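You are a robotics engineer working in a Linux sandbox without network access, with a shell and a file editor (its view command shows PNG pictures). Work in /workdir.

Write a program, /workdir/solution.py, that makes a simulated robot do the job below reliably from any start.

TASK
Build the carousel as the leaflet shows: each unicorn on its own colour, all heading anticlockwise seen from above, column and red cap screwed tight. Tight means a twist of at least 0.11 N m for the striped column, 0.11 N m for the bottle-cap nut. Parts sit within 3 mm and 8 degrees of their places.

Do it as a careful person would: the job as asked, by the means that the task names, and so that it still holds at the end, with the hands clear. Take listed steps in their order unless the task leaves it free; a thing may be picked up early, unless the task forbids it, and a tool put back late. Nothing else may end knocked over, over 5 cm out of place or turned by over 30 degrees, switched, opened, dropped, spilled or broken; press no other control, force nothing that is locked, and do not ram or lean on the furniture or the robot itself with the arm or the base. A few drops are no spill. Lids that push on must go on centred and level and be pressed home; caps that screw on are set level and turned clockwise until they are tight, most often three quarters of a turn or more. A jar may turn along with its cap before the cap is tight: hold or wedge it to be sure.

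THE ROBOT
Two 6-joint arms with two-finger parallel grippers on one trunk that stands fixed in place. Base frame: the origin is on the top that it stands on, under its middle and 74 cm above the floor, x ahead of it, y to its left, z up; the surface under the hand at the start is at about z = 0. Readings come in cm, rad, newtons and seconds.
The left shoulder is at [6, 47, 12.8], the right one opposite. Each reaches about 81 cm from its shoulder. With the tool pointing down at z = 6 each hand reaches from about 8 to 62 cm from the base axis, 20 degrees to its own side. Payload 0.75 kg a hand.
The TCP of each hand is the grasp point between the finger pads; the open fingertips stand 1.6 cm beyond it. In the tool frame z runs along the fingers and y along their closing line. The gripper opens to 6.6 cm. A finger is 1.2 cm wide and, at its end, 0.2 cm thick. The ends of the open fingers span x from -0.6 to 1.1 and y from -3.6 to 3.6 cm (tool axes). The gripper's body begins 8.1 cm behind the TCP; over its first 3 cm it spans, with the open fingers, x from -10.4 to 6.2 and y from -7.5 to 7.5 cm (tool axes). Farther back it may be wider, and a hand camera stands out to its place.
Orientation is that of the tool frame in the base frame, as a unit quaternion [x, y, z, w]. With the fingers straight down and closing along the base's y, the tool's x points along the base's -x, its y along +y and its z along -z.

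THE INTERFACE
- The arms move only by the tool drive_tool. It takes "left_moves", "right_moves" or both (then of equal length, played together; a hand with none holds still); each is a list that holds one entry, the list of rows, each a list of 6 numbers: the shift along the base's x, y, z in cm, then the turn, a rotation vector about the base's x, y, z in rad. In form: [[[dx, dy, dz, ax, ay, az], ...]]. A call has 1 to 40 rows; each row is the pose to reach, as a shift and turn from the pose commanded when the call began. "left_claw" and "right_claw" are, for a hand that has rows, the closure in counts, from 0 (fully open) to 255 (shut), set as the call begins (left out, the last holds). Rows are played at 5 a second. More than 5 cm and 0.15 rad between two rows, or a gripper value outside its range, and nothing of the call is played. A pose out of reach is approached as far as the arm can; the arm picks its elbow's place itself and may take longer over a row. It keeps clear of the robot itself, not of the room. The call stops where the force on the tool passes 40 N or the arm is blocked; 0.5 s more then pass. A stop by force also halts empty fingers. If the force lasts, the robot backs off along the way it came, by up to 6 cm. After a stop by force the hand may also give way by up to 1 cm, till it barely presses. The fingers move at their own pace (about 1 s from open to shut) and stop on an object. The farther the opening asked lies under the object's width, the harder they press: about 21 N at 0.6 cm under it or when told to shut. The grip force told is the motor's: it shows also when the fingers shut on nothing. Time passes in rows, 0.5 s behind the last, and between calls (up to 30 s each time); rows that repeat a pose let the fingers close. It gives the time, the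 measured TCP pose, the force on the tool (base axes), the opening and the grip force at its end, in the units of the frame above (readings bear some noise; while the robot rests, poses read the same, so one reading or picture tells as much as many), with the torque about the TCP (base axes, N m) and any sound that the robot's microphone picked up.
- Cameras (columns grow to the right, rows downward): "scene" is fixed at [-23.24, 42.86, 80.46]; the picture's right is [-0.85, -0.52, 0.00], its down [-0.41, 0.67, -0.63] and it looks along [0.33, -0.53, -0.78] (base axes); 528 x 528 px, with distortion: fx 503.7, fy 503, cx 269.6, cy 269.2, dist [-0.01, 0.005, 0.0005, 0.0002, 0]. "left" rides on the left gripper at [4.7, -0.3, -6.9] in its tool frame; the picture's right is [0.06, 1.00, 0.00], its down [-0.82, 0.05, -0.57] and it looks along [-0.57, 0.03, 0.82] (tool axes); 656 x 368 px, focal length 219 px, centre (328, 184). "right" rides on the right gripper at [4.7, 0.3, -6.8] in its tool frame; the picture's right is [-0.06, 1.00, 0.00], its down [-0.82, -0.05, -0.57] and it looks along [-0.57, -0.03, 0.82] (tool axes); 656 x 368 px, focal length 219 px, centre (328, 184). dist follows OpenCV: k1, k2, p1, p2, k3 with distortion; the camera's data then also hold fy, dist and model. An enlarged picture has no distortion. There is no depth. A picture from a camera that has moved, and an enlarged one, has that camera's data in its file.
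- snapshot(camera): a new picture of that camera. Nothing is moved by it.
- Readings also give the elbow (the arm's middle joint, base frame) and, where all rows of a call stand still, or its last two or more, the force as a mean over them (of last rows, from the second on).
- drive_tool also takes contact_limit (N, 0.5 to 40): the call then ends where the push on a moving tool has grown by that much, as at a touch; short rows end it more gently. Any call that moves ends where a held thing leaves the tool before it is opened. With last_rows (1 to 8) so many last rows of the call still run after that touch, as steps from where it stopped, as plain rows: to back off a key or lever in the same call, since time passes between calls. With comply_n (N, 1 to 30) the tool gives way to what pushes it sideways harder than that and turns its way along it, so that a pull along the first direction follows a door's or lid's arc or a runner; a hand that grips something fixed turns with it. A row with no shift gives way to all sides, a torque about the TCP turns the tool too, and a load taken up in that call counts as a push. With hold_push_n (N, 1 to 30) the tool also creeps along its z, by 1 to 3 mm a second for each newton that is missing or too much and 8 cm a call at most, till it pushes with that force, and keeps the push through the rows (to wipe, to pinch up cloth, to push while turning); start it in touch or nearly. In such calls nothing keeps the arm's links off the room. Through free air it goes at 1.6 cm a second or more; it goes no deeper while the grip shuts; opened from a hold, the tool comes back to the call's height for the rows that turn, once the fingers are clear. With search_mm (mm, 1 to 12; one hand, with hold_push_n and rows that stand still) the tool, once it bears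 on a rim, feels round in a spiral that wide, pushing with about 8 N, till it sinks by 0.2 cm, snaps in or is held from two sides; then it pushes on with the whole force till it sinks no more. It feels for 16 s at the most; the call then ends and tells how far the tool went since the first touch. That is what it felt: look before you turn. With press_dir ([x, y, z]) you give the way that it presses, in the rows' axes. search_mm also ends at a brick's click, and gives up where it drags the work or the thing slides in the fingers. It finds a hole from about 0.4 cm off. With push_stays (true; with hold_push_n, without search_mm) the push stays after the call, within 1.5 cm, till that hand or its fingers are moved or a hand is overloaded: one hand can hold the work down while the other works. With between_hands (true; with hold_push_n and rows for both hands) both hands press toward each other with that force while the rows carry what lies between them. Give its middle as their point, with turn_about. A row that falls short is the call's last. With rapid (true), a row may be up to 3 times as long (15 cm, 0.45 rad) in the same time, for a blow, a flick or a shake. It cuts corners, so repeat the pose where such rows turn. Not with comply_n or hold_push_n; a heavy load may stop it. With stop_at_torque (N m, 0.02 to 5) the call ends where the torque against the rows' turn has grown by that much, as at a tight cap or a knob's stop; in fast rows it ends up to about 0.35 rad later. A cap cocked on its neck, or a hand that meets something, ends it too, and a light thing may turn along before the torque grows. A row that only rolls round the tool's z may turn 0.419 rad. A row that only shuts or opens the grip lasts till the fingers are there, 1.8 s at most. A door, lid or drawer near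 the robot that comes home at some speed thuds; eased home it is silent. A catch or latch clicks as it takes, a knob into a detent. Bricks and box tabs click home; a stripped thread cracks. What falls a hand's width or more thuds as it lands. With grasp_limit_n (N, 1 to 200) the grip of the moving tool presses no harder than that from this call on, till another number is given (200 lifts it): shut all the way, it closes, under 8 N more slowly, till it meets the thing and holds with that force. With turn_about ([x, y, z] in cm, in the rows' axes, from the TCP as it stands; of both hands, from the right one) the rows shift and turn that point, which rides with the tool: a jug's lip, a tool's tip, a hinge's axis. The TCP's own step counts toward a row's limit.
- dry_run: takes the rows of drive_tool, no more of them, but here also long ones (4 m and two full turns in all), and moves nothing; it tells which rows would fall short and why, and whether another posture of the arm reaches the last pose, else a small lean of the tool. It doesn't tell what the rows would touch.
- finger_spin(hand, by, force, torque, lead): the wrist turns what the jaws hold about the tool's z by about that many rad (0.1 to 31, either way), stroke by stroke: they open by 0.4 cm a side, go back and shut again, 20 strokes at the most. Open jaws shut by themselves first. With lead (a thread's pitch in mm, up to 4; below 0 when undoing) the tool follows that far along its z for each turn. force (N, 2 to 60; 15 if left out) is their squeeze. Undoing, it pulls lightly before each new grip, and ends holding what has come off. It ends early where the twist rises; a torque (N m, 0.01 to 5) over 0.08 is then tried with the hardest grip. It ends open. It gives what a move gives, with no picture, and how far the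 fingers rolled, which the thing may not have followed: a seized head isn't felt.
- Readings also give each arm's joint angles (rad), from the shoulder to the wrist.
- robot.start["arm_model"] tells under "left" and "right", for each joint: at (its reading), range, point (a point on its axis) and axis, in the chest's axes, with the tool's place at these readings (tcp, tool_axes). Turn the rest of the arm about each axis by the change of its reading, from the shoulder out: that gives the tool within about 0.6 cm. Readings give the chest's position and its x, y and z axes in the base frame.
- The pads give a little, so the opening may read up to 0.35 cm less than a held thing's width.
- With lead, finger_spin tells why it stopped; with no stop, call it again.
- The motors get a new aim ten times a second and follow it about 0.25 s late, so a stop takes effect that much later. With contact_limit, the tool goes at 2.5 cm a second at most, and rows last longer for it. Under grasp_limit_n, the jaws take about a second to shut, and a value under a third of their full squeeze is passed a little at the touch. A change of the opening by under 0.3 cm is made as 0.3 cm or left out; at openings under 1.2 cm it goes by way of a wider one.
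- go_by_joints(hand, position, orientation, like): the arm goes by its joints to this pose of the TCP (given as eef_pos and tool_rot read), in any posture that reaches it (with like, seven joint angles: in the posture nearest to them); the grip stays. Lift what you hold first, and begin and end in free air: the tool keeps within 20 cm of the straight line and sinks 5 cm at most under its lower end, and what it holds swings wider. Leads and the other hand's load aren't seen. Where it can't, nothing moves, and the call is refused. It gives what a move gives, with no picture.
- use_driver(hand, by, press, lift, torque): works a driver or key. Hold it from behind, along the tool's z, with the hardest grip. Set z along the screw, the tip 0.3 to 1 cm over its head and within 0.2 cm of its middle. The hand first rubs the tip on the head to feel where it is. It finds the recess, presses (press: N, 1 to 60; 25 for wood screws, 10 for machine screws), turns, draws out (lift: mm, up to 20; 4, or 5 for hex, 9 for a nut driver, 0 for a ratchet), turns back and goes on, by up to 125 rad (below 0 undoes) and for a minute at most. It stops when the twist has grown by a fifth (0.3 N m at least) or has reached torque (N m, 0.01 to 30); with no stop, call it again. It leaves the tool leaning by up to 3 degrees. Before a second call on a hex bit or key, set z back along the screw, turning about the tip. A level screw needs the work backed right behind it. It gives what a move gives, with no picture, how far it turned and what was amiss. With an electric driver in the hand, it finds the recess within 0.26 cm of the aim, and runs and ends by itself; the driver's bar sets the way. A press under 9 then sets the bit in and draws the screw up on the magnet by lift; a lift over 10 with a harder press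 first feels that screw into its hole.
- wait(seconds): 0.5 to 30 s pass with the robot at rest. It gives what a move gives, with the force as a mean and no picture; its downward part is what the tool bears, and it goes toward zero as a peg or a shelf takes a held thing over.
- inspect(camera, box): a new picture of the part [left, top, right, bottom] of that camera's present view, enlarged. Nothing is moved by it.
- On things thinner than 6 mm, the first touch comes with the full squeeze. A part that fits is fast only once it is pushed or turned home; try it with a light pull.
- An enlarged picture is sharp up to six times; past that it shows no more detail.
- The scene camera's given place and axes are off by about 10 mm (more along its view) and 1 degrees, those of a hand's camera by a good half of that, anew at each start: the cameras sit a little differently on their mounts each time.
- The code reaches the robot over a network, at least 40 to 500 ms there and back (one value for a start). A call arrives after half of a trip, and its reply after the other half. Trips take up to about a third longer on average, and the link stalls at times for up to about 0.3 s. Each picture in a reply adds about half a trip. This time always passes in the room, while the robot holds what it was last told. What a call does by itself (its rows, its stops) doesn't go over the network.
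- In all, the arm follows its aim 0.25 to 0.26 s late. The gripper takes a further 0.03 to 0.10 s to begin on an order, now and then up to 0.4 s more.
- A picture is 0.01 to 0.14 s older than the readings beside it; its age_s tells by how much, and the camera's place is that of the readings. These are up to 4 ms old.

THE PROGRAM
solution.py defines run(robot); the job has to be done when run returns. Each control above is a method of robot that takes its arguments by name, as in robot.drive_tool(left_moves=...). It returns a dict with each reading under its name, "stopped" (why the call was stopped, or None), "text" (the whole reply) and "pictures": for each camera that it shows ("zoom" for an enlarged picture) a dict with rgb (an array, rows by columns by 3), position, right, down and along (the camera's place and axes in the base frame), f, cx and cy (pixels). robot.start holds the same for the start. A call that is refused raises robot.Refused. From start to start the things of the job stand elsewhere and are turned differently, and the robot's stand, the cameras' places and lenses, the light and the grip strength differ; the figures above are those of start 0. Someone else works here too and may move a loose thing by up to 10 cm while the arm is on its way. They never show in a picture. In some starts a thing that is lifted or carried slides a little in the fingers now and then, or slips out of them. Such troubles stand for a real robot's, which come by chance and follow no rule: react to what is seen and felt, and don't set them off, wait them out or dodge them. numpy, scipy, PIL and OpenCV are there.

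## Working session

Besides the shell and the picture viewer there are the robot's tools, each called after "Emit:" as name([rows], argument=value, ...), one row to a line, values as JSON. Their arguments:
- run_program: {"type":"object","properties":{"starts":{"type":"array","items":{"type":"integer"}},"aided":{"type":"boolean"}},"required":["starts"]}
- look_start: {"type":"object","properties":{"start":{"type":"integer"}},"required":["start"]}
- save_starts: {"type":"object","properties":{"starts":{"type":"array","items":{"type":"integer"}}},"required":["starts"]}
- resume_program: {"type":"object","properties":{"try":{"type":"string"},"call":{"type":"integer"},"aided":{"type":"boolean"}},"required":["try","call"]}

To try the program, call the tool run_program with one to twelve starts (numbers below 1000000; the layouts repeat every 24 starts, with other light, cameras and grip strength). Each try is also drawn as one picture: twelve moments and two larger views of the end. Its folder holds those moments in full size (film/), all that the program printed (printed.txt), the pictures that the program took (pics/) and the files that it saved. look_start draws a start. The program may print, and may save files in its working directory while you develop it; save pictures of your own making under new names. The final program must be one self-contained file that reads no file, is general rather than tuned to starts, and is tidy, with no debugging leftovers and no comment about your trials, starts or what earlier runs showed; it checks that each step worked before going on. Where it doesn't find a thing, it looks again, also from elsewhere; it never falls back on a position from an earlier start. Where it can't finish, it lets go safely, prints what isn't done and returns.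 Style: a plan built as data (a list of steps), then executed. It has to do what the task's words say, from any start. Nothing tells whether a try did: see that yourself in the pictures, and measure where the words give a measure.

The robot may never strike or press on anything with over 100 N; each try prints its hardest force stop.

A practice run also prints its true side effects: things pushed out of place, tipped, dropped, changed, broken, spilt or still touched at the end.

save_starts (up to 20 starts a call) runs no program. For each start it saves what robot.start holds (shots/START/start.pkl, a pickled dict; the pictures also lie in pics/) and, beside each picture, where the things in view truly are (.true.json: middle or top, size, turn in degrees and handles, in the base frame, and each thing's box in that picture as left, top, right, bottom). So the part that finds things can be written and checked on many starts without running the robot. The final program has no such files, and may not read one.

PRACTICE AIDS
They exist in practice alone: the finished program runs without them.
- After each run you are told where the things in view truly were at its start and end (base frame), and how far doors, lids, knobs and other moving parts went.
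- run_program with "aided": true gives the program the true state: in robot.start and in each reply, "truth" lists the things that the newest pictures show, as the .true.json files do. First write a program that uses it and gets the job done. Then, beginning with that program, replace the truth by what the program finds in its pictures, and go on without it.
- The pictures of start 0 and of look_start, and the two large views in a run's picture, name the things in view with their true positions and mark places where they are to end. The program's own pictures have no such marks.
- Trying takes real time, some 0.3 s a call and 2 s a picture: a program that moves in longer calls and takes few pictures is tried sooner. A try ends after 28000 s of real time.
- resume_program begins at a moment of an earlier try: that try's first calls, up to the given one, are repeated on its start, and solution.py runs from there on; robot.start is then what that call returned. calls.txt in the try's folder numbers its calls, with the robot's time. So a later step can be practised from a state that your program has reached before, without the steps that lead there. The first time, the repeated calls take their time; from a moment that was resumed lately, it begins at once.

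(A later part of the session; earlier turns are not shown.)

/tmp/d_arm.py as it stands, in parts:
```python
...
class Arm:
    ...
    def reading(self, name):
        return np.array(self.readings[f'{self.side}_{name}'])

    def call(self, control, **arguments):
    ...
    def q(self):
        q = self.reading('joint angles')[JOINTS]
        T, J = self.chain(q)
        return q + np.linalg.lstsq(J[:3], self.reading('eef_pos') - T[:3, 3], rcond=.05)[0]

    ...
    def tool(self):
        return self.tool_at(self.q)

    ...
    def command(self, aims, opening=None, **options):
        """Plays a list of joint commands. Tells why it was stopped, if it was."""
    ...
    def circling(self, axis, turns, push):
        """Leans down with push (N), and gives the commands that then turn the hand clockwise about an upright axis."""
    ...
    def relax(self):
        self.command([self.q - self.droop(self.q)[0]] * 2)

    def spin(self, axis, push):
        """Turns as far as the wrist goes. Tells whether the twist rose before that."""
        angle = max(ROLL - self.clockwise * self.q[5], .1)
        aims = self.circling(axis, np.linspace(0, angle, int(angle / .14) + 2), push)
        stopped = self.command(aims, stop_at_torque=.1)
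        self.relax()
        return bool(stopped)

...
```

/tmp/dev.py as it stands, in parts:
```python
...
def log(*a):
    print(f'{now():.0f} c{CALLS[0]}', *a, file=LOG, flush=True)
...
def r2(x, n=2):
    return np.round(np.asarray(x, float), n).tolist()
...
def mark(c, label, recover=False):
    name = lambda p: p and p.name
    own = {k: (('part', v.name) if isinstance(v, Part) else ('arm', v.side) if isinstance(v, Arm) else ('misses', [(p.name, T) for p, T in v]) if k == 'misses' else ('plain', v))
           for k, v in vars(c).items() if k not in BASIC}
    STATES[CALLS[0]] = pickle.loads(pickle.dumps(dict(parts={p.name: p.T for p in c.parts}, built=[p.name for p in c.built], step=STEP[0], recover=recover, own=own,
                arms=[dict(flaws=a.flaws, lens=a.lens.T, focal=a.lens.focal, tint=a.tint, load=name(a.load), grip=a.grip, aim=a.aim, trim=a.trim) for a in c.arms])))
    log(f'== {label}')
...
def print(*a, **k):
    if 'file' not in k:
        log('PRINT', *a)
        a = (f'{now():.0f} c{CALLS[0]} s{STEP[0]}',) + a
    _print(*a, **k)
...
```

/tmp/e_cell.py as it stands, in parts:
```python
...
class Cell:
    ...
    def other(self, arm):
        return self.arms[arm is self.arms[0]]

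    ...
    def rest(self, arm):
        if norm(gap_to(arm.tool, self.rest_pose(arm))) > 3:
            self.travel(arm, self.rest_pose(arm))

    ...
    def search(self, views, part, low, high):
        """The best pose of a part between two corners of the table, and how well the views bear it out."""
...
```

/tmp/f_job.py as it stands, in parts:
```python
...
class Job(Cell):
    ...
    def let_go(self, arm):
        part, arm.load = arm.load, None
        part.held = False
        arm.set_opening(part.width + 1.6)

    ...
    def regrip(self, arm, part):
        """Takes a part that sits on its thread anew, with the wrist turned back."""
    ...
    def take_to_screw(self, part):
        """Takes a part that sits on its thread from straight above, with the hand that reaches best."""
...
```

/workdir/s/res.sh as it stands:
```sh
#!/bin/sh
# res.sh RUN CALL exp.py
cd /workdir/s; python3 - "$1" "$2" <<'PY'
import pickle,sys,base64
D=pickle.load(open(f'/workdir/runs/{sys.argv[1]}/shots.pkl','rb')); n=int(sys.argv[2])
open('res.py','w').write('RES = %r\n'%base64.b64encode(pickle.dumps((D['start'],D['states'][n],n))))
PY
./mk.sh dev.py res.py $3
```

```bash
cd /workdir; for r in 138 141; do sed -n '/== cap on the stud/,/== undo/p' runs/065_start$r/log.txt | grep -E "==|insert|check_seat|spin|wring|regrip|relax|STOPPED" | cut -c1-210; echo; done; sed -n '/^class Canopy/,/^class Trunk/p' s/c_parts.py
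```

```text
640 c367 == cap on the stud
681 c393 insert [-0.13, 0.03, 0.45] [-0.5, 0.2, 29.9] F [1.6, -6.5, 7.3] M [0.34, -0.05, 0.05] open 2.91
693 c398 check_seat cap 1x[#75 sh 0.82 sup 53 d [-0.01, -0.03, 0.0] [2.1, 1.1, 0.0]] [17.84, -0.37, 18.57] yaw 31.2 tilt [-0.3, -0.8] TRUE [17.8, -0.1, 19.1] -177.0 0 base TRUE [17.8, -0.1, 3.8] 180.0 0
693 c398 == cap screwed tight
720 c410 relax F [2.4, 13.1, 23.9] M [-0.32, -0.01, 0.04] open 2.93 [17.76, -0.42, 20.42]
721 c411 spin False 2.79 push 15.00
734 c418 regrip [17.85, -0.13, 18.5] yaw -0.0 tilt [0.0, -0.0] TRUE [17.8, -0.1, 19.0] -133.0 0
745 c421 relax F [1.7, 8.9, 23.8] M [-0.23, -0.01, 0.0] open 2.83 [17.81, -0.35, 19.97]
746 c422 spin False 2.79 push 15.00
758 c429 regrip [17.92, -0.08, 18.41] yaw -0.0 tilt [0.0, -0.0] TRUE [17.8, -0.1, 18.9] -93.0 0
769 c432 relax F [1.7, 12.3, 24.8] M [-0.38, 0.01, 0.06] open 2.91 [17.81, -0.37, 19.76]
770 c433 spin False 2.79 push 15.00
780 c439 regrip [17.94, -0.08, 18.28] yaw -0.0 tilt [0.1, -0.0] TRUE [17.9, 0.0, 18.8] -54.0 0
791 c442 relax F [1.9, 11.3, 23.2] M [-0.42, -0.13, 0.07] open 2.85 [17.83, -0.33, 19.67]
792 c443 spin False 2.79 push 15.00
803 c449 regrip [17.91, -0.13, 18.21] yaw 0.0 tilt [0.0, -0.0] TRUE [17.8, -0.1, 18.7] -5.0 0
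808 c451 STOPPED right ['carry_out', 'carry_out', 'screw', 'spin', 'command'] stopped in row 12 (right hand): the torque grew by the amount asked; the commanded pose is now the measured one F [-2.2, -6.9, -0.2]
809 c452 relax F [2.2, 8.2, 5.4] M [-0.36, 0.1, -0.02] open 2.93 [17.79, -0.28, 20.16]
810 c453 spin True -1.21 push 15.00
816 c458 regrip [17.93, -0.12, 18.24] yaw -0.0 tilt [-0.1, 0.1] TRUE [17.9, -0.1, 18.7] -96.0 0
821 c463 relax F [1.0, 2.2, 14.1] M [0.38, -0.19, 0.36] open 2.93 [17.78, -0.38, 19.75]
822 c464 wring 0.35 [(-0.0, -2.789), (0.19, -2.756), (0.2, -2.709), (0.35, -2.667), (0.36, -2.609), (0.02, -2.608)]
822 c465 W cap relaxed nut -101.0 z18.7 col 89.0 z12.7 car 180.0 z3.8
839 c473 check_seat cap 1x[#84 sh 0.90 sup 59 d [-0.02, 0.05, 0.05] [-1.6, 0.8, -0.0]] [17.96, -0.33, 18.14] yaw -15.0 tilt [-0.2, 0.4] TRUE [17.9, -0.1, 18.7] -101.0 0 base TRUE [17.9, -0.1, 3.8] 180.0 0
839 c473 == undo

657 c379 == cap on the stud
696 c403 insert [0.02, 0.03, 0.45] [-0.3, -0.2, -30.1] F [0.5, -2.4, 1.7] M [-0.1, -0.11, 0.0] open 2.86
705 c408 check_seat cap 1x[#75 sh 0.89 sup 57 d [0.0, -0.03, 0.05] [1.5, -0.7, -0.0]] [16.29, -2.29, 18.44] yaw -28.6 tilt [-0.0, -0.1] TRUE [16.4, -2.3, 19.1] 77.0 0 base TRUE [16.4, -2.3, 3.8] -112.0 0
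705 c408 == cap screwed tight
745 c424 relax F [0.4, 2.9, 10.5] M [-0.36, -0.24, 0.1] open 2.88 [16.41, -2.06, 20.26]
746 c425 spin False -2.77 push 15.00
757 c431 regrip [16.46, -2.3, 18.56] yaw 0.0 tilt [0.1, -0.0] TRUE [16.4, -2.2, 19.0] 113.0 0
768 c434 relax F [4.2, -15.7, 24.4] M [0.09, -0.22, 0.09] open 2.92 [16.4, -2.04, 20.02]
769 c435 spin False -2.78 push 15.00
782 c442 regrip [16.4, -2.2, 18.42] yaw -0.0 tilt [0.1, -0.0] TRUE [16.3, -2.1, 18.9] 153.0 0
795 c445 relax F [4.6, -17.5, 26.5] M [0.14, 0.02, 0.06] open 2.86 [16.3, -1.87, 19.94]
796 c446 spin False -2.78 push 15.00
804 c451 regrip [16.37, -2.23, 18.32] yaw -0.0 tilt [-0.1, 0.0] TRUE [16.3, -2.1, 18.8] -161.0 0
818 c454 STOPPED left ['carry_out', 'carry_out', 'screw', 'spin', 'command'] stopped in row 16 (left hand): the torque grew by the amount asked; the commanded pose is now the measured one F [-0.2, 2.9, -0.1] M 
819 c455 relax F [-0.3, 5.2, 0.4] M [-0.11, 0.17, -0.03] open 2.92 [16.38, -1.97, 19.92]
820 c456 spin True -2.74 push 15.00
828 c461 regrip [16.74, -2.11, 18.24] yaw 0.0 tilt [0.1, -0.0] TRUE [16.7, -2.0, 18.7] -116.0 0
834 c466 relax F [-2.1, 6.4, 9.7] M [0.04, 0.04, 0.65] open 2.86 [16.78, -1.71, 19.85]
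835 c467 wring 0.4 [(0.05, 2.775), (0.07, 2.737), (0.11, 2.69), (0.4, 2.655), (0.65, 2.616), (0.03, 2.616)]
835 c468 W cap relaxed nut -117.0 z18.7 col 82.0 z12.7 car -112.0 z3.8
850 c476 check_seat cap 1x[#83 sh 0.99 sup 64 d [-0.01, -0.02, 0.07] [0.7, -0.8, 0.0]] [16.58, -1.91, 18.0] yaw -30.0 tilt [-0.0, 0.0] TRUE [16.6, -1.9, 18.7] -117.0 0 base TRUE [16.6, -1.9, 3.8] -112.0 0
850 c476 == undo

class Canopy(Part):
    name, level = 'canopy', 13.27
    width, hold, pitches, feel, bite = 2.7, (.35, 1, 4.15), [15, 25], [(0, -2.7)], 2.2
    solids = [(7.2, 0, .96), (5.2, .96, 1.7), (3.2, 1.7, 2.5), (1.348, 2.5, 4.8)]
    roof = np.r_[rings(17, (3.5, 2.4)), rings(23, (6.3, 1.3))]
    spots = [(roof, 'pink', .6), (roof, '!pink', .35), (roof, 'pink white', 1), (rings(6, (.95, 4.8)), 'wood ribs', .9),
             (rings(14, (8.3, .5)), '!pink', 1)]

    def edges(self, eye):
        apex, slope, stripes = 3.7 * UP, .381, 'pink white'
        rim, distance = circle(7.2, .96, 120, stripes, '!pink'), max(norm(eye[:2]), 1e-6)
        rim.shown &= slope * rim.out @ eye + eye[2] > apex[2]
        edges = [rim, circle(7.2, 0, 90, stripes, '!pink').facing(eye, 1, .3),
                 *flanks(7.2, .05, .7, eye, 14, stripes, '!pink'), circle(1.348, 4.8, 40, 'wood'),
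                 circle(1.348, 3.19, 30, 'wood', stripes, weight=.5).facing(eye),
                 *flanks(1.348, 3.4, 4.7, eye, 6, 'wood', '!wood'), *bore_outline(4.8)]
        cosine = (apex[2] - eye[2]) / slope / distance
        for sign in (-1, 1) if abs(cosine) < .9 else ():
            u = bearing(np.degrees(np.arctan2(eye[1], eye[0]) + sign * np.arccos(cosine)))
            down = u - slope * UP
            edges.append(line(apex + 1.6 * down, apex + 7 * down, 24, unit(slope * u + UP), stripes, '!pink'))
        return edges


class Cap(Part):
    name, solids, level, lean = 'cap', [(1.5, 0, 1.4)], 18.07, .3
    width, hold, pitches, thread, bite = 3, (.3, 1, .95), [0, 15, 30, 37], .4, .22
    spots = [(rings(4, (.4, 1.4), (1.1, 1.4)), 'red', 1), (rings(10, (2.6, .7)), '!red', .9)]

    def edges(self, eye):
        return [rounded_rim(1.47, 1.4, .1, eye, 50, 'ribs', '!red'), circle(1.5, 0, 50, 'ribs', '!red').facing(eye),
                *flanks(1.5, .1, 1.2, eye, 12, 'ribs', '!red')]


class Unicorn(Part):
    """A flat figure on a stick, heading along its x."""
    turns, width, hold, asides = range(0, 360, 15), .35, (.35, .8, 4.1), [4.5, -4.5]
    flat, play, wobble = True, ((.3, .03, .3), (.008, .06, .008)), (.06, .06, .15)
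    feel, bite = [(0, -.15), (.3, -.2), (-.3, -.25), (.3, -.3), (0, -.35), (0, -1.1)], .6
    # Runs of its rim: paint, half the thickness, corners (x, z).
    rim = [('wood', .145, [(-.45, 3.3), (-.45, .14), (-.3, 0), (.3, 0), (.45, .14)]),
           ('coat', .2, [(.45, 3.32), (.71, 2.28), (.91, 2.18), (1.11, 2.29), (1.03, 3.3), (1.48, 3.16), (1.39, 2.42),
                         (1.58, 2.26), (1.79, 2.37), (1.92, 3.38), (1.4, 3.74), (1.49, 4.03), (1.42, 4.63),
                         (1.58, 5.13), (2.21, 4.95), (2.43, 5.12), (2.42, 5.41)]),
           ('horn', .145, [(1.73, 5.94), (2.06, 7.11)]),
           ('coat', .2, [(1.42, 6.13), (1.15, 6.12), (.93, 6.53)]),
           ('grey', .155, [(.91, 6.2), (.68, 6.08)]),
           ('coat', .2, [(-.06, 4.94), (-1.12, 4.83)]),
           ('grey', .155, [(-1.47, 4.69), (-2.21, 4.59), (-2.4, 4.34), (-2.28, 3.33), (-2.1, 3.33), (-1.82, 4.08)]),
           ('coat', .2, [(-1.68, 4.17), (-1.65, 3.87), (-1.54, 3.49), (-2.14, 2.4), (-1.99, 2.19), (-1.75, 2.21),
                         (-1.09, 3.32)])]
    solids = [(.45, 0, 3.3), (.8, 2.2, 4.8, -1.6, 0), (.8, 3.3, 5.5), (.8, 2.2, 7.1, 1.6, 0)]

    def __init__(self, colour):
        super().__init__()
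        self.colour, self.name = colour, f'{colour} unicorn'
        self.corners = np.array([(x, 0, z) for _, _, run in self.rim for x, z in run])
        self.sides = [(colour if paint == 'coat' else paint, half) for paint, half, run in self.rim for _ in run]
        self.skin = np.concatenate([self.corners + [0, y, 0] for y in (-.2, .2)])
        figure = np.ones((500, 500), np.uint8)
        cv2.fillPoly(figure, [np.round(self.corners[:, ::2] * 40 + [250, 100]).astype(np.int32)], 0)
        self.outside = np.subtract(*(cv2.distanceTransform(side, cv2.DIST_L2, 5) for side in (figure, 1 - figure))) / 40
        body = [(-1.3, 4.2), (-.9, 3.7), (0, 3.6), (.9, 3.8), (1, 4.5), (1.2, 5.3), (1.9, 5.4), (-1.8, 2.6), (1.6, 2.9)]
        head = [(1.2, 5.3), (1.9, 5.4), (1.5, 5.8), (2.2, 5.2), (1.7, 6.2), (1.85, 6.6)]
        self.spots = [(np.array([(x, 0, z) for x, z in body]), colour, 1),
                      (np.array([(x, y, 6) for x in (-1.5, 0) for y in (-1.3, 1.3)] + [(-3.4, 0, 4), (3.4, 0, 4)]),
                       '!' + colour, .7),
                      (np.array([(x, 0, z) for x, z in head]), colour + ' horn', 1)]

    def grasps(self):
        return [self.grasp(yaw, pitch) for yaw in (0, 180) for pitch in (-27, 27)]

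    def prods(self):
        """Tool poses, in its frame, at which the shut fingers touch its horn from the front."""
        return [hand_pose((2.8, 0, 7.1), yaw) @ pose((-.4, 0, -.4)) for yaw in (90, 270, 70, 110, 250, 290)]

    def off_rim(self, X):
        cell = X[..., ::2] * 40 + [250, 100]
        within = cell.clip(0, 499)
        return self.outside[within[..., 1].astype(int), within[..., 0].astype(int)] + norm(cell - within) / 40

    def distance(self, X):
        return np.hypot(self.off_rim(X).clip(0), (np.abs(X[:, 1]) - .2).clip(0))

    def hides(self, X, eye, shrink=0.):
        way = unit(eye - X)
        drift = np.where(np.abs(way[:, 1]) < 1e-4, 1e-4, way[:, 1])
        half = np.abs(X[:, 1]) - .005 if shrink == OWN_SHRINK else .2
        enter, leave = np.sort([(-half - X[:, 1]) / drift, (half - X[:, 1]) / drift], axis=0).clip(0, norm(X) + 7)
        rays = X + way * np.linspace(enter, leave, 24)[..., None]
        return (leave > enter) & (self.off_rim(rays) < .05 - shrink).any(0)

    def edges(self, eye):
        near = np.array([0, np.sign(eye[1]) or 1, 0])
        ends = np.roll(self.corners, -1, 0)
        outs = unit(np.cross([0, 1, 0], ends - self.corners))
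        seen = ((eye - self.corners) * outs).sum(1) > 0
        edges, over_deck = [], self.place[2] > 3  # there it stands before its own colour
        for k, (a, b, out, (paint, half)) in enumerate(zip(self.corners, ends, outs, self.sides)):
            half *= SQUASH if self.held else 1
            paints = (paint, '!' + paint if paint == self.colour and not over_deck else 'any')
            a, b, n = .95 * a + .05 * b, .05 * a + .95 * b, int(norm(b - a) / .12) + 2
            if seen[k]:
                edges.append(line(a - half * near, b - half * near, n, -near, *paints))
            if seen[k] != (abs(eye[1]) > half):
                edges.append(line(a + half * near, b + half * near, n, near if seen[k] else out, *paints))
            corner, before = self.corners[k], self.sides[k - 1][0]
            if seen[k] and seen[k - 1] and before != paint:
                edges.append(line(corner - .08 * near, corner + .08 * near, 3, unit(a - b), paint, before))
        return edges


class Trunk(Part):
```

```bash
cd /workdir; cat > w/t33.py <<'EOF'
import glob,re,sys,numpy as np
for pre in sys.argv[1:]:
  for d in sorted(glob.glob(f'/workdir/runs/{pre}_*')):
    L=open(d+'/log.txt').read()
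    if '== cap screwed' not in L: continue
    ins=re.findall(r'insert (.*?) F',L[:L.index('== cap screwed')])[-1]
    side=re.findall(r'take (\w+) cap grip (.*?) F',L)
    L=L[L.index('== cap screwed'):].split('== undo')[0]; s=''
    for l in L.split('\n'):
        m=re.search(r' spin (\w+) (\S+)',l)
        if m: s+=f' {m[1][0]}{m[2]}'
        if ' wring ' in l: s+=' W'+' '.join(x.replace('0.','.') for x in re.findall(r'\((-?[\d.]+),',l)[1:-1][-9:])+' |'
    print(d[-12:].replace('start',''),side[0][0][0],side[-1][0][0],s)
EOF
python w/t33.py 057 058 062 063 065
```

```text
057_100 l r  F2.79 F2.79 F2.79 T-0.27 W.06 .07 .05 .06 .06 .05 .03 .01 .08 | T0.15 W.19 .72 .66 |
057_101 l r  F2.79 F2.79 F2.79 F2.79 T-2.74 W.07 .19 .32 .14 .17 .2 .15 .21 .47 |
057_102 l r  F2.79 F2.8 F2.79 F2.79 T-0.09 W.05 .13 .1 .14 .07 .11 .15 .27 .4 |
057_103 l r  F2.79 F2.79 F2.79 F2.79 T-0.42 W.13 .14 .14 .13 .26 .33 |
057_104 l r  F2.79 F2.79 F2.79 F2.79 T-0.93 W.06 .14 .02 .05 .09 .2 .09 .06 .07 | T-1.46 W.27 .38 |
057_105 l r  F2.79 F2.79 F2.79 F2.79 T-2.73 W.04 .27 .38 |
057_106 l r  F2.79 F2.8 F2.79 T2.57 W.07 .16 .26 .23 |
057_119 r r  F2.79 F2.79 F2.79 F2.79 T-1.4 W.09 .1 .03 .07 .18 .2 .17 .3 .47 |
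/057_96 l r  F2.79 F2.79 F2.79 F2.78 T-2.74 W.08 .19 .21 .17 .1 .12 .31 .39 |
/057_97 l l  F-2.79 F-2.79 F-2.79 T0.42 W.04 .04 .06 .05 .06 .02 .08 .09 .07 | T-0.29 W.49 .56 |
/057_98 l r  F2.79 F2.8 F2.79 T2.73 W.13 .01 .17 .34 .37 |
/057_99 l r  F2.78 F2.79 F2.78 F2.78 T-1.67 W.06 .1 .07 .15 .18 .26 .42 |
058_107 l r  F2.8 F2.79 F2.79 F2.78 T-2.74 W.05 .06 .29 .19 .12 .11 .15 .38 .58 |
058_108 l l  F-2.79 F-2.79 F-2.79 T-2.58 W.1 .05 .53 .75 |
058_109 l r  F2.79 F2.79 F2.79 F2.79 T-2.46 W.2 .29 |
058_110 l r  F2.79 F2.79 F2.79 T2.76 W.27 .26 |
058_111 l l  F-2.79 F-2.79 F-2.8 T-2.49 W.32 .32 |
058_112 l r  F2.79 F2.79 F2.79 T2.73 W.13 .05 .09 .28 .44 |
058_113 l r  F2.79 F2.79 F2.79 T2.49 W.31 .57 |
058_114 l r  F2.79 F2.8 F2.79 F2.78 T-2.74 W.04 .03 .04 .12 .11 .1 .1 .28 .47 |
058_115 l r  F2.79 F2.79 F2.79 T2.75 W.25 .2 .08 .03 .17 .32 .47 |
058_116 l l  F-2.78 F-2.78 F-2.78 F-2.79 T2.75 W.1 .19 .21 .1 .08 .18 .26 .52 |
058_117 l r  F2.79 F2.79 F2.79 F2.79 T-2.77 W.06 .08 .26 .26 |
058_118 l r  F2.79 F2.79 F2.8 F2.8 T-1.19 W.2 .16 .07 .13 .24 .16 .15 .24 .34 |
062_120 l r  F2.77 F2.77 F2.77 F2.78 T-2.73 W.09 .07 .08 .22 .2 |
062_121 l l  F-2.79 F-2.79 F-2.79 F-2.79 T2.76 W.08 .08 .41 .36 |
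062_122 l r  F2.79 F2.79 F2.79 T-0.19 W.12 .07 .09 .09 .07 .05 .08 .1 .08 | T0.11 W.06 .06 .26 .26 |
062_123 l l  F-2.79 F-2.79 F-2.79 F-2.79 T2.72 W.28 .53 |
062_124 l l  F-2.79 F-2.79 F-2.79 T-2.65 W.07 .05 .25 .36 |
062_125 l r  F2.79 F2.79 F2.79 F2.79 T-1.42 W.09 .1 .09 .14 .2 .11 .16 .26 .3 |
062_126 l r  F2.78 F2.79 F2.79 T2.64 W.09 .07 .54 .55 |
062_127 l r  F2.79 F2.79 F2.79 T2.69 W.04 .41 .62 |
062_129 l r  F2.79 F2.79 F2.78 T2.63 W.06 .13 .33 .45 |
062_130 l r  F2.79 F2.79 F2.79 F2.78 T-2.73 W.09 .07 .07 .11 .19 .19 .22 .29 |
062_143 r r  F2.79 F2.79 F2.79 F2.78 T-2.61 W.03 .43 .4 |
063_128 l r  F2.79 F2.79 F2.79 T2.75 W.33 .23 |
063_131 l r  F2.8 F2.8 F2.8 T2.49 W.14 .09 .03 .22 .22 |
063_132 l l  F-2.78 F-2.79 F-2.79 T-2.77 W.16 -.01 .16 .21 .25 |
063_133 l r  F2.8 F2.8 F2.79 T-0.34 W.08 .07 .01 .06 .07 .03 .05 .04 .03 | T-0.16 W.1 .15 .08 .08 .07 .43 .43 |
063_134 l r  F2.79 F2.79 F2.79 F2.79 T-0.95 W.09 .07 .21 .19 .13 -.01 .17 .23 .38 |
063_135 l l  F-2.79 F-2.79 F-2.79 T-2.77 W.52 .64 |
063_136 l r  F2.79 F2.8 F2.79 F2.78 T-2.75 W.07 .24 .36 |
063_137 l r  F2.8 F2.8 F2.8 F2.8 T-2.48 W.05 .01 .32 .51 |
063_138 l r  F2.78 F2.79 F2.78 T2.59 W.01 .16 .33 .53 |
063_139 l r  F2.79 F2.79 F2.79 T2.59 W.03 .1 .35 .58 |
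063_140 l l  F-2.79 F-2.79 F-2.79 F-2.79 T2.61 W.11 -.0 .15 .11 .12 .1 .11 .26 .32 |
063_141 l r  F2.79 F2.79 F2.78 F2.78 T-0.79 W.11 .1 .06 .07 .08 .12 .19 .46 .21 |
065_132 l r  F2.79 F2.79 F2.79 T2.77 W.23 .21 |
065_134 l r  F2.79 F2.79 F2.79 F2.79 T-2.6 W.06 .3 .4 |
065_138 l l  F2.79 F2.79 F2.79 F2.79 T-1.21 W.19 .2 .35 .36 |
065_139 l r  F2.79 F2.79 F2.79 T2.75 W.23 .27 |
065_140 l l  F-2.79 F-2.79 F-2.78 T-2.75 W.14 .16 .11 .07 .1 .18 .36 .46 |
065_141 l l  F-2.77 F-2.78 F-2.78 T-2.74 W.07 .11 .4 .65 |
```

```bash
cd /workdir/w; cat > x_cap.py <<'EOF'

def tru(arm):
    seen = {}
    for cam in (arm.side, 'scene'):
        for x in arm.call('snapshot', camera=cam)['truth']:
            seen[x['name']] = x
    g = lambda n: next((x for k, x in seen.items() if n in k), None)
    return ' '.join(f"{n[-4:]} {x['yaw']:.0f} t{x['tilt']} {x['centre']} {x['foot_top_z']}" if x else f'{n[:3]} -' for n in ('nut', 'striped canopy', 'column') for x in [g(n)])
def mid_grip(c, arm, part):
    arm.wind_back = lambda: arm.command([np.r_[arm.aim[:5], 0]])
    c.regrip(arm, part)
    del arm.wind_back
def sweep(arm, part, push, sign, limit, n, step=.015):
    out = []
    for aim in arm.circling(part.place * [1, 1, 0], sign * np.arange(0, n * step, step), push):
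        arm.command([aim] * 2)
        t = -arm.reading('wrist_torque') @ arm.tool[:3, 2]
        out.append(f'{t:.2f}@{np.degrees(arm.q[5] * arm.clockwise):.1f}')
        if sign * t > limit:
            break
    log('SW', push, sign, ' '.join(out), r2(arm.reading('wrist_force'), 0))
    log('   ', tru(arm))
    arm.relax()
    log('   relaxed', f'{np.degrees(arm.q[5] * arm.clockwise):.1f}', tru(arm))
def experiment(c):
    part = c.part = c.cap
    arm = c.take_to_screw(part)
    c.rest(c.other(arm))
    log(tru(arm))
    for stroke in range(6):
        seated = arm.spin(part.place * [1, 1, 0], 15)
        log(tru(arm))
        if seated:
            break
        c.regrip(arm, part)
    mid_grip(c, arm, part)
    mark(c, 'at the stop')
    log(tru(arm))
    for push, limit in ((15, .25), (15, .5), (0, .3), (-5, .3)):
        sweep(arm, part, push, 1, limit, 40)
        sweep(arm, part, push, -1, .3, 12)
    c.let_go(arm)
    r = arm.call('finger_spin', hand=arm.side, by=3, force=20, torque=.2, lead=1.25)
    log(r['text'])
    log(tru(arm))
EOF
cd ../s; ./res.sh 065_start141 408 ../w/x_cap.py; sed -n 406,410p ../runs/065_start141/calls.txt
```

```text
406 702.8 s drive_tool
407 705.0 s drive_tool
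408 705.0 s inspect
409 708.2 s drive_tool
410 713.8 s drive_tool
```

Emit:
resume_program(try="065_start141", call=408, aided=true)

```text
start 141: the program ran to its end; ended at 1023 s after 287 calls; force stops 0; side effects: none; picture: runs/066_start141/film.png
truly, at the start (base frame, cm): carousel base middle [16.5, -3.1, 3.8], turned -113.0 degrees; wooden spacer middle [2.5, 20.0, 1.3], turned 81.0 degrees; carousel deck middle [2.4, -27.2, 1.6], turned -158.0 degrees; pink carousel unicorn middle [9.8, 27.9, 4.2], turned -99.0 degrees; yellow carousel unicorn middle [3.8, 28.9, 4.2], turned -99.0 degrees; green carousel unicorn middle [15.7, 27.0, 4.2], turned -99.0 degrees; blue carousel unicorn middle [8.4, 19.0, 4.2], turned -99.0 degrees; purple carousel unicorn middle [14.3, 18.1, 4.2], turned -99.0 degrees; striped canopy middle [23.5, -34.3, 2.8], turned -98.0 degrees; striped column middle [22.3, 16.9, 6.8], turned 81.0 degrees; bottle-cap nut middle [22.1, 28.0, 1.3], turned 106.0 degrees; carousel leaflet middle [43.3, -10.8, 13.3], turned -90.0 degrees; rider board middle [13.6, 22.8, 1.1], turned -99.0 degrees; canopy board middle [12.1, -25.6, 0.3], turned -96.0 degrees
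truly, at the end (base frame, cm): carousel base middle [17.1, -1.7, 3.8], turned -163.0 degrees; carousel deck middle [17.1, -1.7, 5.4], turned 132.0 degrees; pink carousel unicorn middle [9.7, 28.1, 4.2], turned -99.0 degrees; yellow carousel unicorn middle [3.7, 29.0, 4.2], turned -98.0 degrees; green carousel unicorn middle [15.6, 27.2, 4.2], turned -99.0 degrees; blue carousel unicorn middle [8.3, 19.2, 4.2], turned -98.0 degrees; purple carousel unicorn middle [14.3, 18.3, 4.2], turned -98.0 degrees; striped canopy middle [17.1, -1.7, 15.6], turned -122.0 degrees; striped column middle [17.1, -1.7, 12.7], turned 32.0 degrees; bottle-cap nut middle [17.1, -1.7, 18.7], turned -133.0 degrees; canopy board middle [12.1, -25.6, 0.3], turned -96.0 degrees; carousel leaflet middle [43.3, -10.8, 13.3], turned -90.0 degrees; rider board middle [13.5, 23.0, 1.1], turned -98.0 degrees
1023 c695 s10 wall 661 peak MB 125
```

```bash
cd /workdir; grep -v "refit\|settle\|relax F" runs/066_start141/log.txt | cut -c1-700
```

```text
726 c419 take left cap grip [0.29, 0.0, 2.2] [0.0, 0.0, -1.0] F [0.0, -0.1, 0.0] M [0.0, -0.33, 0.05] open 2.92
726 c421 nut 77 t0 [16.4, -2.3, 19.1] [18.4, 19.9] nopy -70 t0 [16.3, -2.4, 15.6] [13.2, 18.0] lumn 89 t0 [16.4, -2.3, 12.7] [6.5, 18.9]
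739 c425 spin False -2.78 push 15.00
739 c427 nut 119 t0 [16.3, -2.2, 19.0] [18.3, 19.8] nopy -69 t0 [16.3, -2.3, 15.7] [13.2, 18.1] col -
750 c433 regrip [16.43, -2.41, 18.53] yaw 0.0 tilt [-0.0, 0.0] TRUE [16.4, -2.3, 19.0] 119.0 0
763 c437 spin False -2.78 push 15.00
763 c439 nut 162 t0 [16.3, -2.3, 18.9] [18.2, 19.6] nopy -70 t0 [16.3, -2.4, 15.6] [13.2, 18.0] col -
772 c444 regrip [16.42, -2.48, 18.47] yaw 0.0 tilt [-0.1, 0.0] TRUE [16.4, -2.3, 18.9] 162.0 0
785 c448 spin False -2.77 push 15.00
785 c450 nut -158 t0 [16.3, -2.4, 18.8] [18.1, 19.5] nopy -70 t0 [16.2, -2.4, 15.6] [13.2, 18.0] col -
794 c455 regrip [16.28, -2.51, 18.3] yaw -0.0 tilt [0.1, -0.0] TRUE [16.4, -2.4, 18.8] -158.0 0
808 c458 STOPPED left ['<module>', 'run', 'experiment', 'spin', 'command'] stopped in row 17 (left hand): the torque grew by the amount asked; the commanded pose is now the measured one F [-0.8, 4.5, 0.2] M [-0.06, 0.0, -0.23] open 2.9 []
810 c460 spin True -2.57 push 15.00
810 c462 nut -94 t0 [16.5, -2.2, 18.8] [18.0, 19.5] nopy -83 t0 [16.4, -2.2, 15.7] [13.2, 18.1] col -
822 c469 regrip [16.56, -1.73, 18.27] yaw -0.0 tilt [-0.0, -0.0] TRUE [16.5, -2.1, 18.7] -94.0 0
822 c469 == at the stop
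822 c471 nut -94 t0 [16.5, -2.2, 18.7] [18.0, 19.5] nopy -83 t0 [16.4, -2.1, 15.6] [13.2, 18.0] col -
834 c483 SW 15 1 0.09@1.1 -0.00@2.3 0.06@3.1 0.07@3.9 0.07@4.7 0.06@5.6 0.03@6.4 0.07@7.1 0.17@7.6 0.22@8.3 0.27@9.3 [-1.0, 2.0, 14.0]
834 c485     nut -100 t0 [16.5, -2.1, 18.7] [18.0, 19.4] nopy -84 t0 [16.4, -2.1, 15.6] [13.2, 18.0] col -
836 c488    relaxed 9.5 nut -100 t0 [16.5, -2.1, 18.8] [18.0, 19.5] nopy -84 t0 [16.4, -2.1, 15.6] [13.2, 18.1] col -
848 c500 SW 15 -1 -0.01@9.4 -0.06@8.2 -0.04@7.5 -0.07@6.4 -0.05@5.7 -0.05@5.0 -0.06@3.8 -0.00@3.0 -0.06@2.3 -0.07@1.3 -0.07@0.6 [3.0, -15.0, 24.0]
848 c502     nut -91 t0 [16.5, -2.1, 18.7] [18.0, 19.4] nopy -84 t0 [16.4, -2.0, 15.6] [13.2, 18.0] col -
849 c505    relaxed 0.5 nut -91 t0 [16.5, -2.1, 18.7] [18.0, 19.5] nopy -84 t0 [16.4, -2.0, 15.6] [13.2, 18.0] col -
890 c545 SW 15 1 0.07@1.1 0.08@2.0 0.01@2.7 0.07@3.6 -0.01@4.3 0.07@5.3 0.07@6.3 0.11@6.8 0.07@8.0 0.03@8.8 0.04@9.6 0.05@10.3 0.08@11.7 0.06@12.5 0.02@13.2 0.07@13.9 0.10@15.0 0.06@15.8 0.09@16.6 0.03@17.3 0.04@18.3 0.01@18.9 0.08@20.3 0.06@21.0 0.09@21.8 0.06@22.5 0.05@23.4 0.07@24.1 0.05@25.4 0.08@26.2 0.04@26.9 0.04@27.6 0.09@28.3 0.05@29.3 0.06@30.4 0.07@31.1 0.06@31.8 0.02@33.1 0.09@33.8 [1.0, -3.0, 15.0]
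890 c547     nut -94 t0 [16.4, -1.9, 18.7] [18.0, 19.4] nopy -74 t0 [16.3, -2.0, 15.6] [13.2, 18.0] col -
892 c550    relaxed 33.8 nut -94 t0 [16.4, -2.0, 18.7] [18.0, 19.5] nopy -74 t0 [16.3, -2.0, 15.6] [13.2, 18.0] col -
904 c562 SW 15 -1 -0.04@33.3 -0.01@32.8 -0.09@31.6 -0.04@31.2 -0.06@30.0 -0.06@29.4 -0.06@28.1 0.04@27.6 -0.07@26.5 -0.07@25.9 -0.06@24.8 [4.0, -17.0, 27.0]
904 c564     nut -85 t0 [16.4, -1.9, 18.7] [18.0, 19.4] nopy -74 t0 [16.3, -2.0, 15.6] [13.2, 18.0] col -
906 c567    relaxed 24.8 nut -85 t0 [16.4, -1.9, 18.7] [18.0, 19.4] nopy -74 t0 [16.3, -2.0, 15.6] [13.2, 18.0] col -
946 c607 SW 0 1 -0.01@25.4 0.05@26.3 0.01@27.4 -0.00@28.3 -0.03@29.2 0.12@29.7 0.02@30.5 0.09@31.2 0.06@32.5 0.19@32.7 0.09@34.1 0.03@34.6 0.03@35.9 0.10@36.6 0.03@37.4 0.03@38.5 0.21@38.7 0.05@39.8 0.28@40.4 0.28@40.6 0.05@42.9 0.06@43.6 0.05@44.4 0.01@45.2 0.02@46.1 -0.00@47.0 0.11@47.6 0.05@48.9 0.02@49.8 0.03@50.5 0.08@51.3 0.01@52.0 -0.01@53.2 0.01@54.2 0.02@54.8 0.03@55.5 0.02@56.5 0.02@57.5 0.04@58.3 [-4.0, 18.0, -7.0]
946 c609     nut -118 t0 [16.5, -1.7, 18.8] [18.0, 19.5] nopy -106 t0 [16.4, -1.7, 15.7] [13.2, 18.1] col -
948 c612    relaxed 58.5 nut -118 t0 [16.5, -1.7, 18.8] [18.0, 19.5] nopy -107 t0 [16.4, -1.7, 15.7] [13.2, 18.1] col -
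960 c624 SW 0 -1 0.03@58.5 0.01@57.1 -0.05@56.4 -0.02@55.6 -0.02@54.8 -0.05@53.9 -0.01@53.0 -0.00@52.2 -0.06@51.4 -0.01@50.6 -0.07@49.6 [3.0, -12.0, 2.0]
960 c626     nut -109 t0 [16.6, -1.8, 18.7] [18.0, 19.5] nopy -97 t0 [16.5, -1.7, 15.6] [13.2, 18.0] col -
962 c629    relaxed 49.6 nut -109 t0 [16.6, -1.7, 18.7] [18.0, 19.5] nopy -97 t0 [16.5, -1.7, 15.6] [13.2, 18.0] col -
1002 c669 SW -5 1 0.06@50.6 0.04@51.5 0.03@52.4 0.02@53.2 0.02@54.1 0.05@54.8 0.02@55.7 0.04@56.5 -0.04@57.3 0.06@58.2 0.04@59.0 0.04@60.0 0.10@60.8 0.05@61.7 0.03@62.5 0.04@63.3 0.05@64.4 0.03@65.2 0.04@65.9 0.05@66.8 0.04@67.6 -0.02@68.4 0.01@69.3 0.04@70.3 0.02@71.1 0.03@71.9 0.04@72.8 0.06@73.6 0.03@74.4 0.07@75.3 0.05@76.1 0.06@77.0 0.04@77.9 0.03@78.6 0.03@79.7 0.01@80.6 0.11@81.4 0.01@82.1 -0.03@83.0 [4.0, -16.0, 4.0]
1002 c671     nut -142 t0 [16.8, -1.7, 19.2] [18.4, 19.9] nopy -131 t0 [16.7, -1.7, 16.1] [13.6, 18.5] col -
1004 c674    relaxed 83.2 nut -142 t0 [16.8, -1.6, 19.3] [18.6, 20.0] nopy -131 t0 [16.8, -1.5, 16.2] [13.8, 18.6] col -
1016 c686 SW -5 -1 -0.05@83.0 -0.03@82.0 -0.04@81.3 -0.04@80.4 -0.03@79.6 -0.02@78.7 0.02@77.7 -0.02@76.9 -0.03@76.1 -0.03@75.3 0.00@74.3 [-3.0, 13.0, -11.0]
1016 c688     nut -133 t1 [17.0, -1.7, 20.0] [19.3, 20.8] nopy -122 t1 [16.9, -1.7, 16.9] [14.4, 19.4] col -
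1017 c691    relaxed 74.3 nut -133 t0 [17.1, -1.6, 20.3] [19.5, 21.0] nopy -122 t0 [17.0, -1.6, 17.2] [14.7, 19.6] col -
1023 c693 STOPPED left ['_run_code', '<module>', 'run', 'experiment'] the jaws are shut, and hold nothing F [-4.9, 16.8, -9.9] M [-0.26, -0.15, 0.04] open 0.0 []
1023 c693 time: 1022.7
left_eef_pos: [17.19, -1.42, 22.16]
left_tool_rot: [0.969, 0.248, -0.015, -0.003]
left_wrist_force: [-4.9, 16.8, -9.9]
left_mean force: [-4.15, 15.37, -8.4]
left_wrist_torque: [-0.26, -0.15, 0.04]
left_opening: 0.0
left_grasp_force: 2.4
left_joint angles: [1.332, 0.543, 0.0, 0.803, 0.031, 1.803, -1.304]
left_elbow: [10.91, 27.01, 35.4]
right_eef_pos: [19.22, -28.13, 24.04]
right_tool_rot: [-0.561, 0.827, -0.013, 0.011]
right_wrist_force: [0.6, -0.1, -0.8]
right_mean force: [-0.11, -0.3, -0.13]
right_wrist_torque: [0.0, 0.01, 0.0]
right_opening: 6.59
right_grasp_force: 0.1
right_joint angles: [0.988, -0.431, 0.0, 1.953, -0.033, 1.609, -0.206]
right_elbow: [2.1, -52.99, 42.51]
chest position: [0.0, -0.01, 12.82]
chest axes: [[1.0, 0.0, 0.0], [0.0, 1.0, 0.0], [0.0, 0.0, 1.0]]
fingers rolled: 0.0
strokes: 0
stopped: the jaws are shut, and hold nothing
1023 c695 nut -133 t0 [17.1, -1.7, 18.7] [18.0, 19.5] nopy -122 t0 [17.1, -1.7, 15.6] [13.2, 18.0] col -
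1023 c695 PRINT wall 661 peak MB 125
```

```bash
cd /workdir/s; wc -l *.py; cat mk.sh res.sh; ls /workdir/runs | tail -20
```

```text
    96 a_geo.py
   250 b_vis.py
   342 c_parts.py
   374 d_arm.py
   199 dev.py
   263 e_cell.py
   549 f_job.py
    45 g_plan.py
     1 res.py
  2119 total
#!/bin/sh
cd /workdir/s; cat [a-z]_*.py "$@" > ../solution.py; python3 -m py_compile ../solution.py
#!/bin/sh
# res.sh RUN CALL exp.py
cd /workdir/s; python3 - "$1" "$2" <<'PY'
import pickle,sys,base64
D=pickle.load(open(f'/workdir/runs/{sys.argv[1]}/shots.pkl','rb')); n=int(sys.argv[2])
open('res.py','w').write('RES = %r\n'%base64.b64encode(pickle.dumps((D['start'],D['states'][n],n))))
PY
./mk.sh dev.py res.py $3
063_start137
063_start138
063_start139
063_start140
063_start141
064_start128
064_start131
064_start132
064_start134
064_start138
064_start139
064_start140
064_start141
065_start132
065_start134
065_start138
065_start139
065_start140
065_start141
066_start141
```

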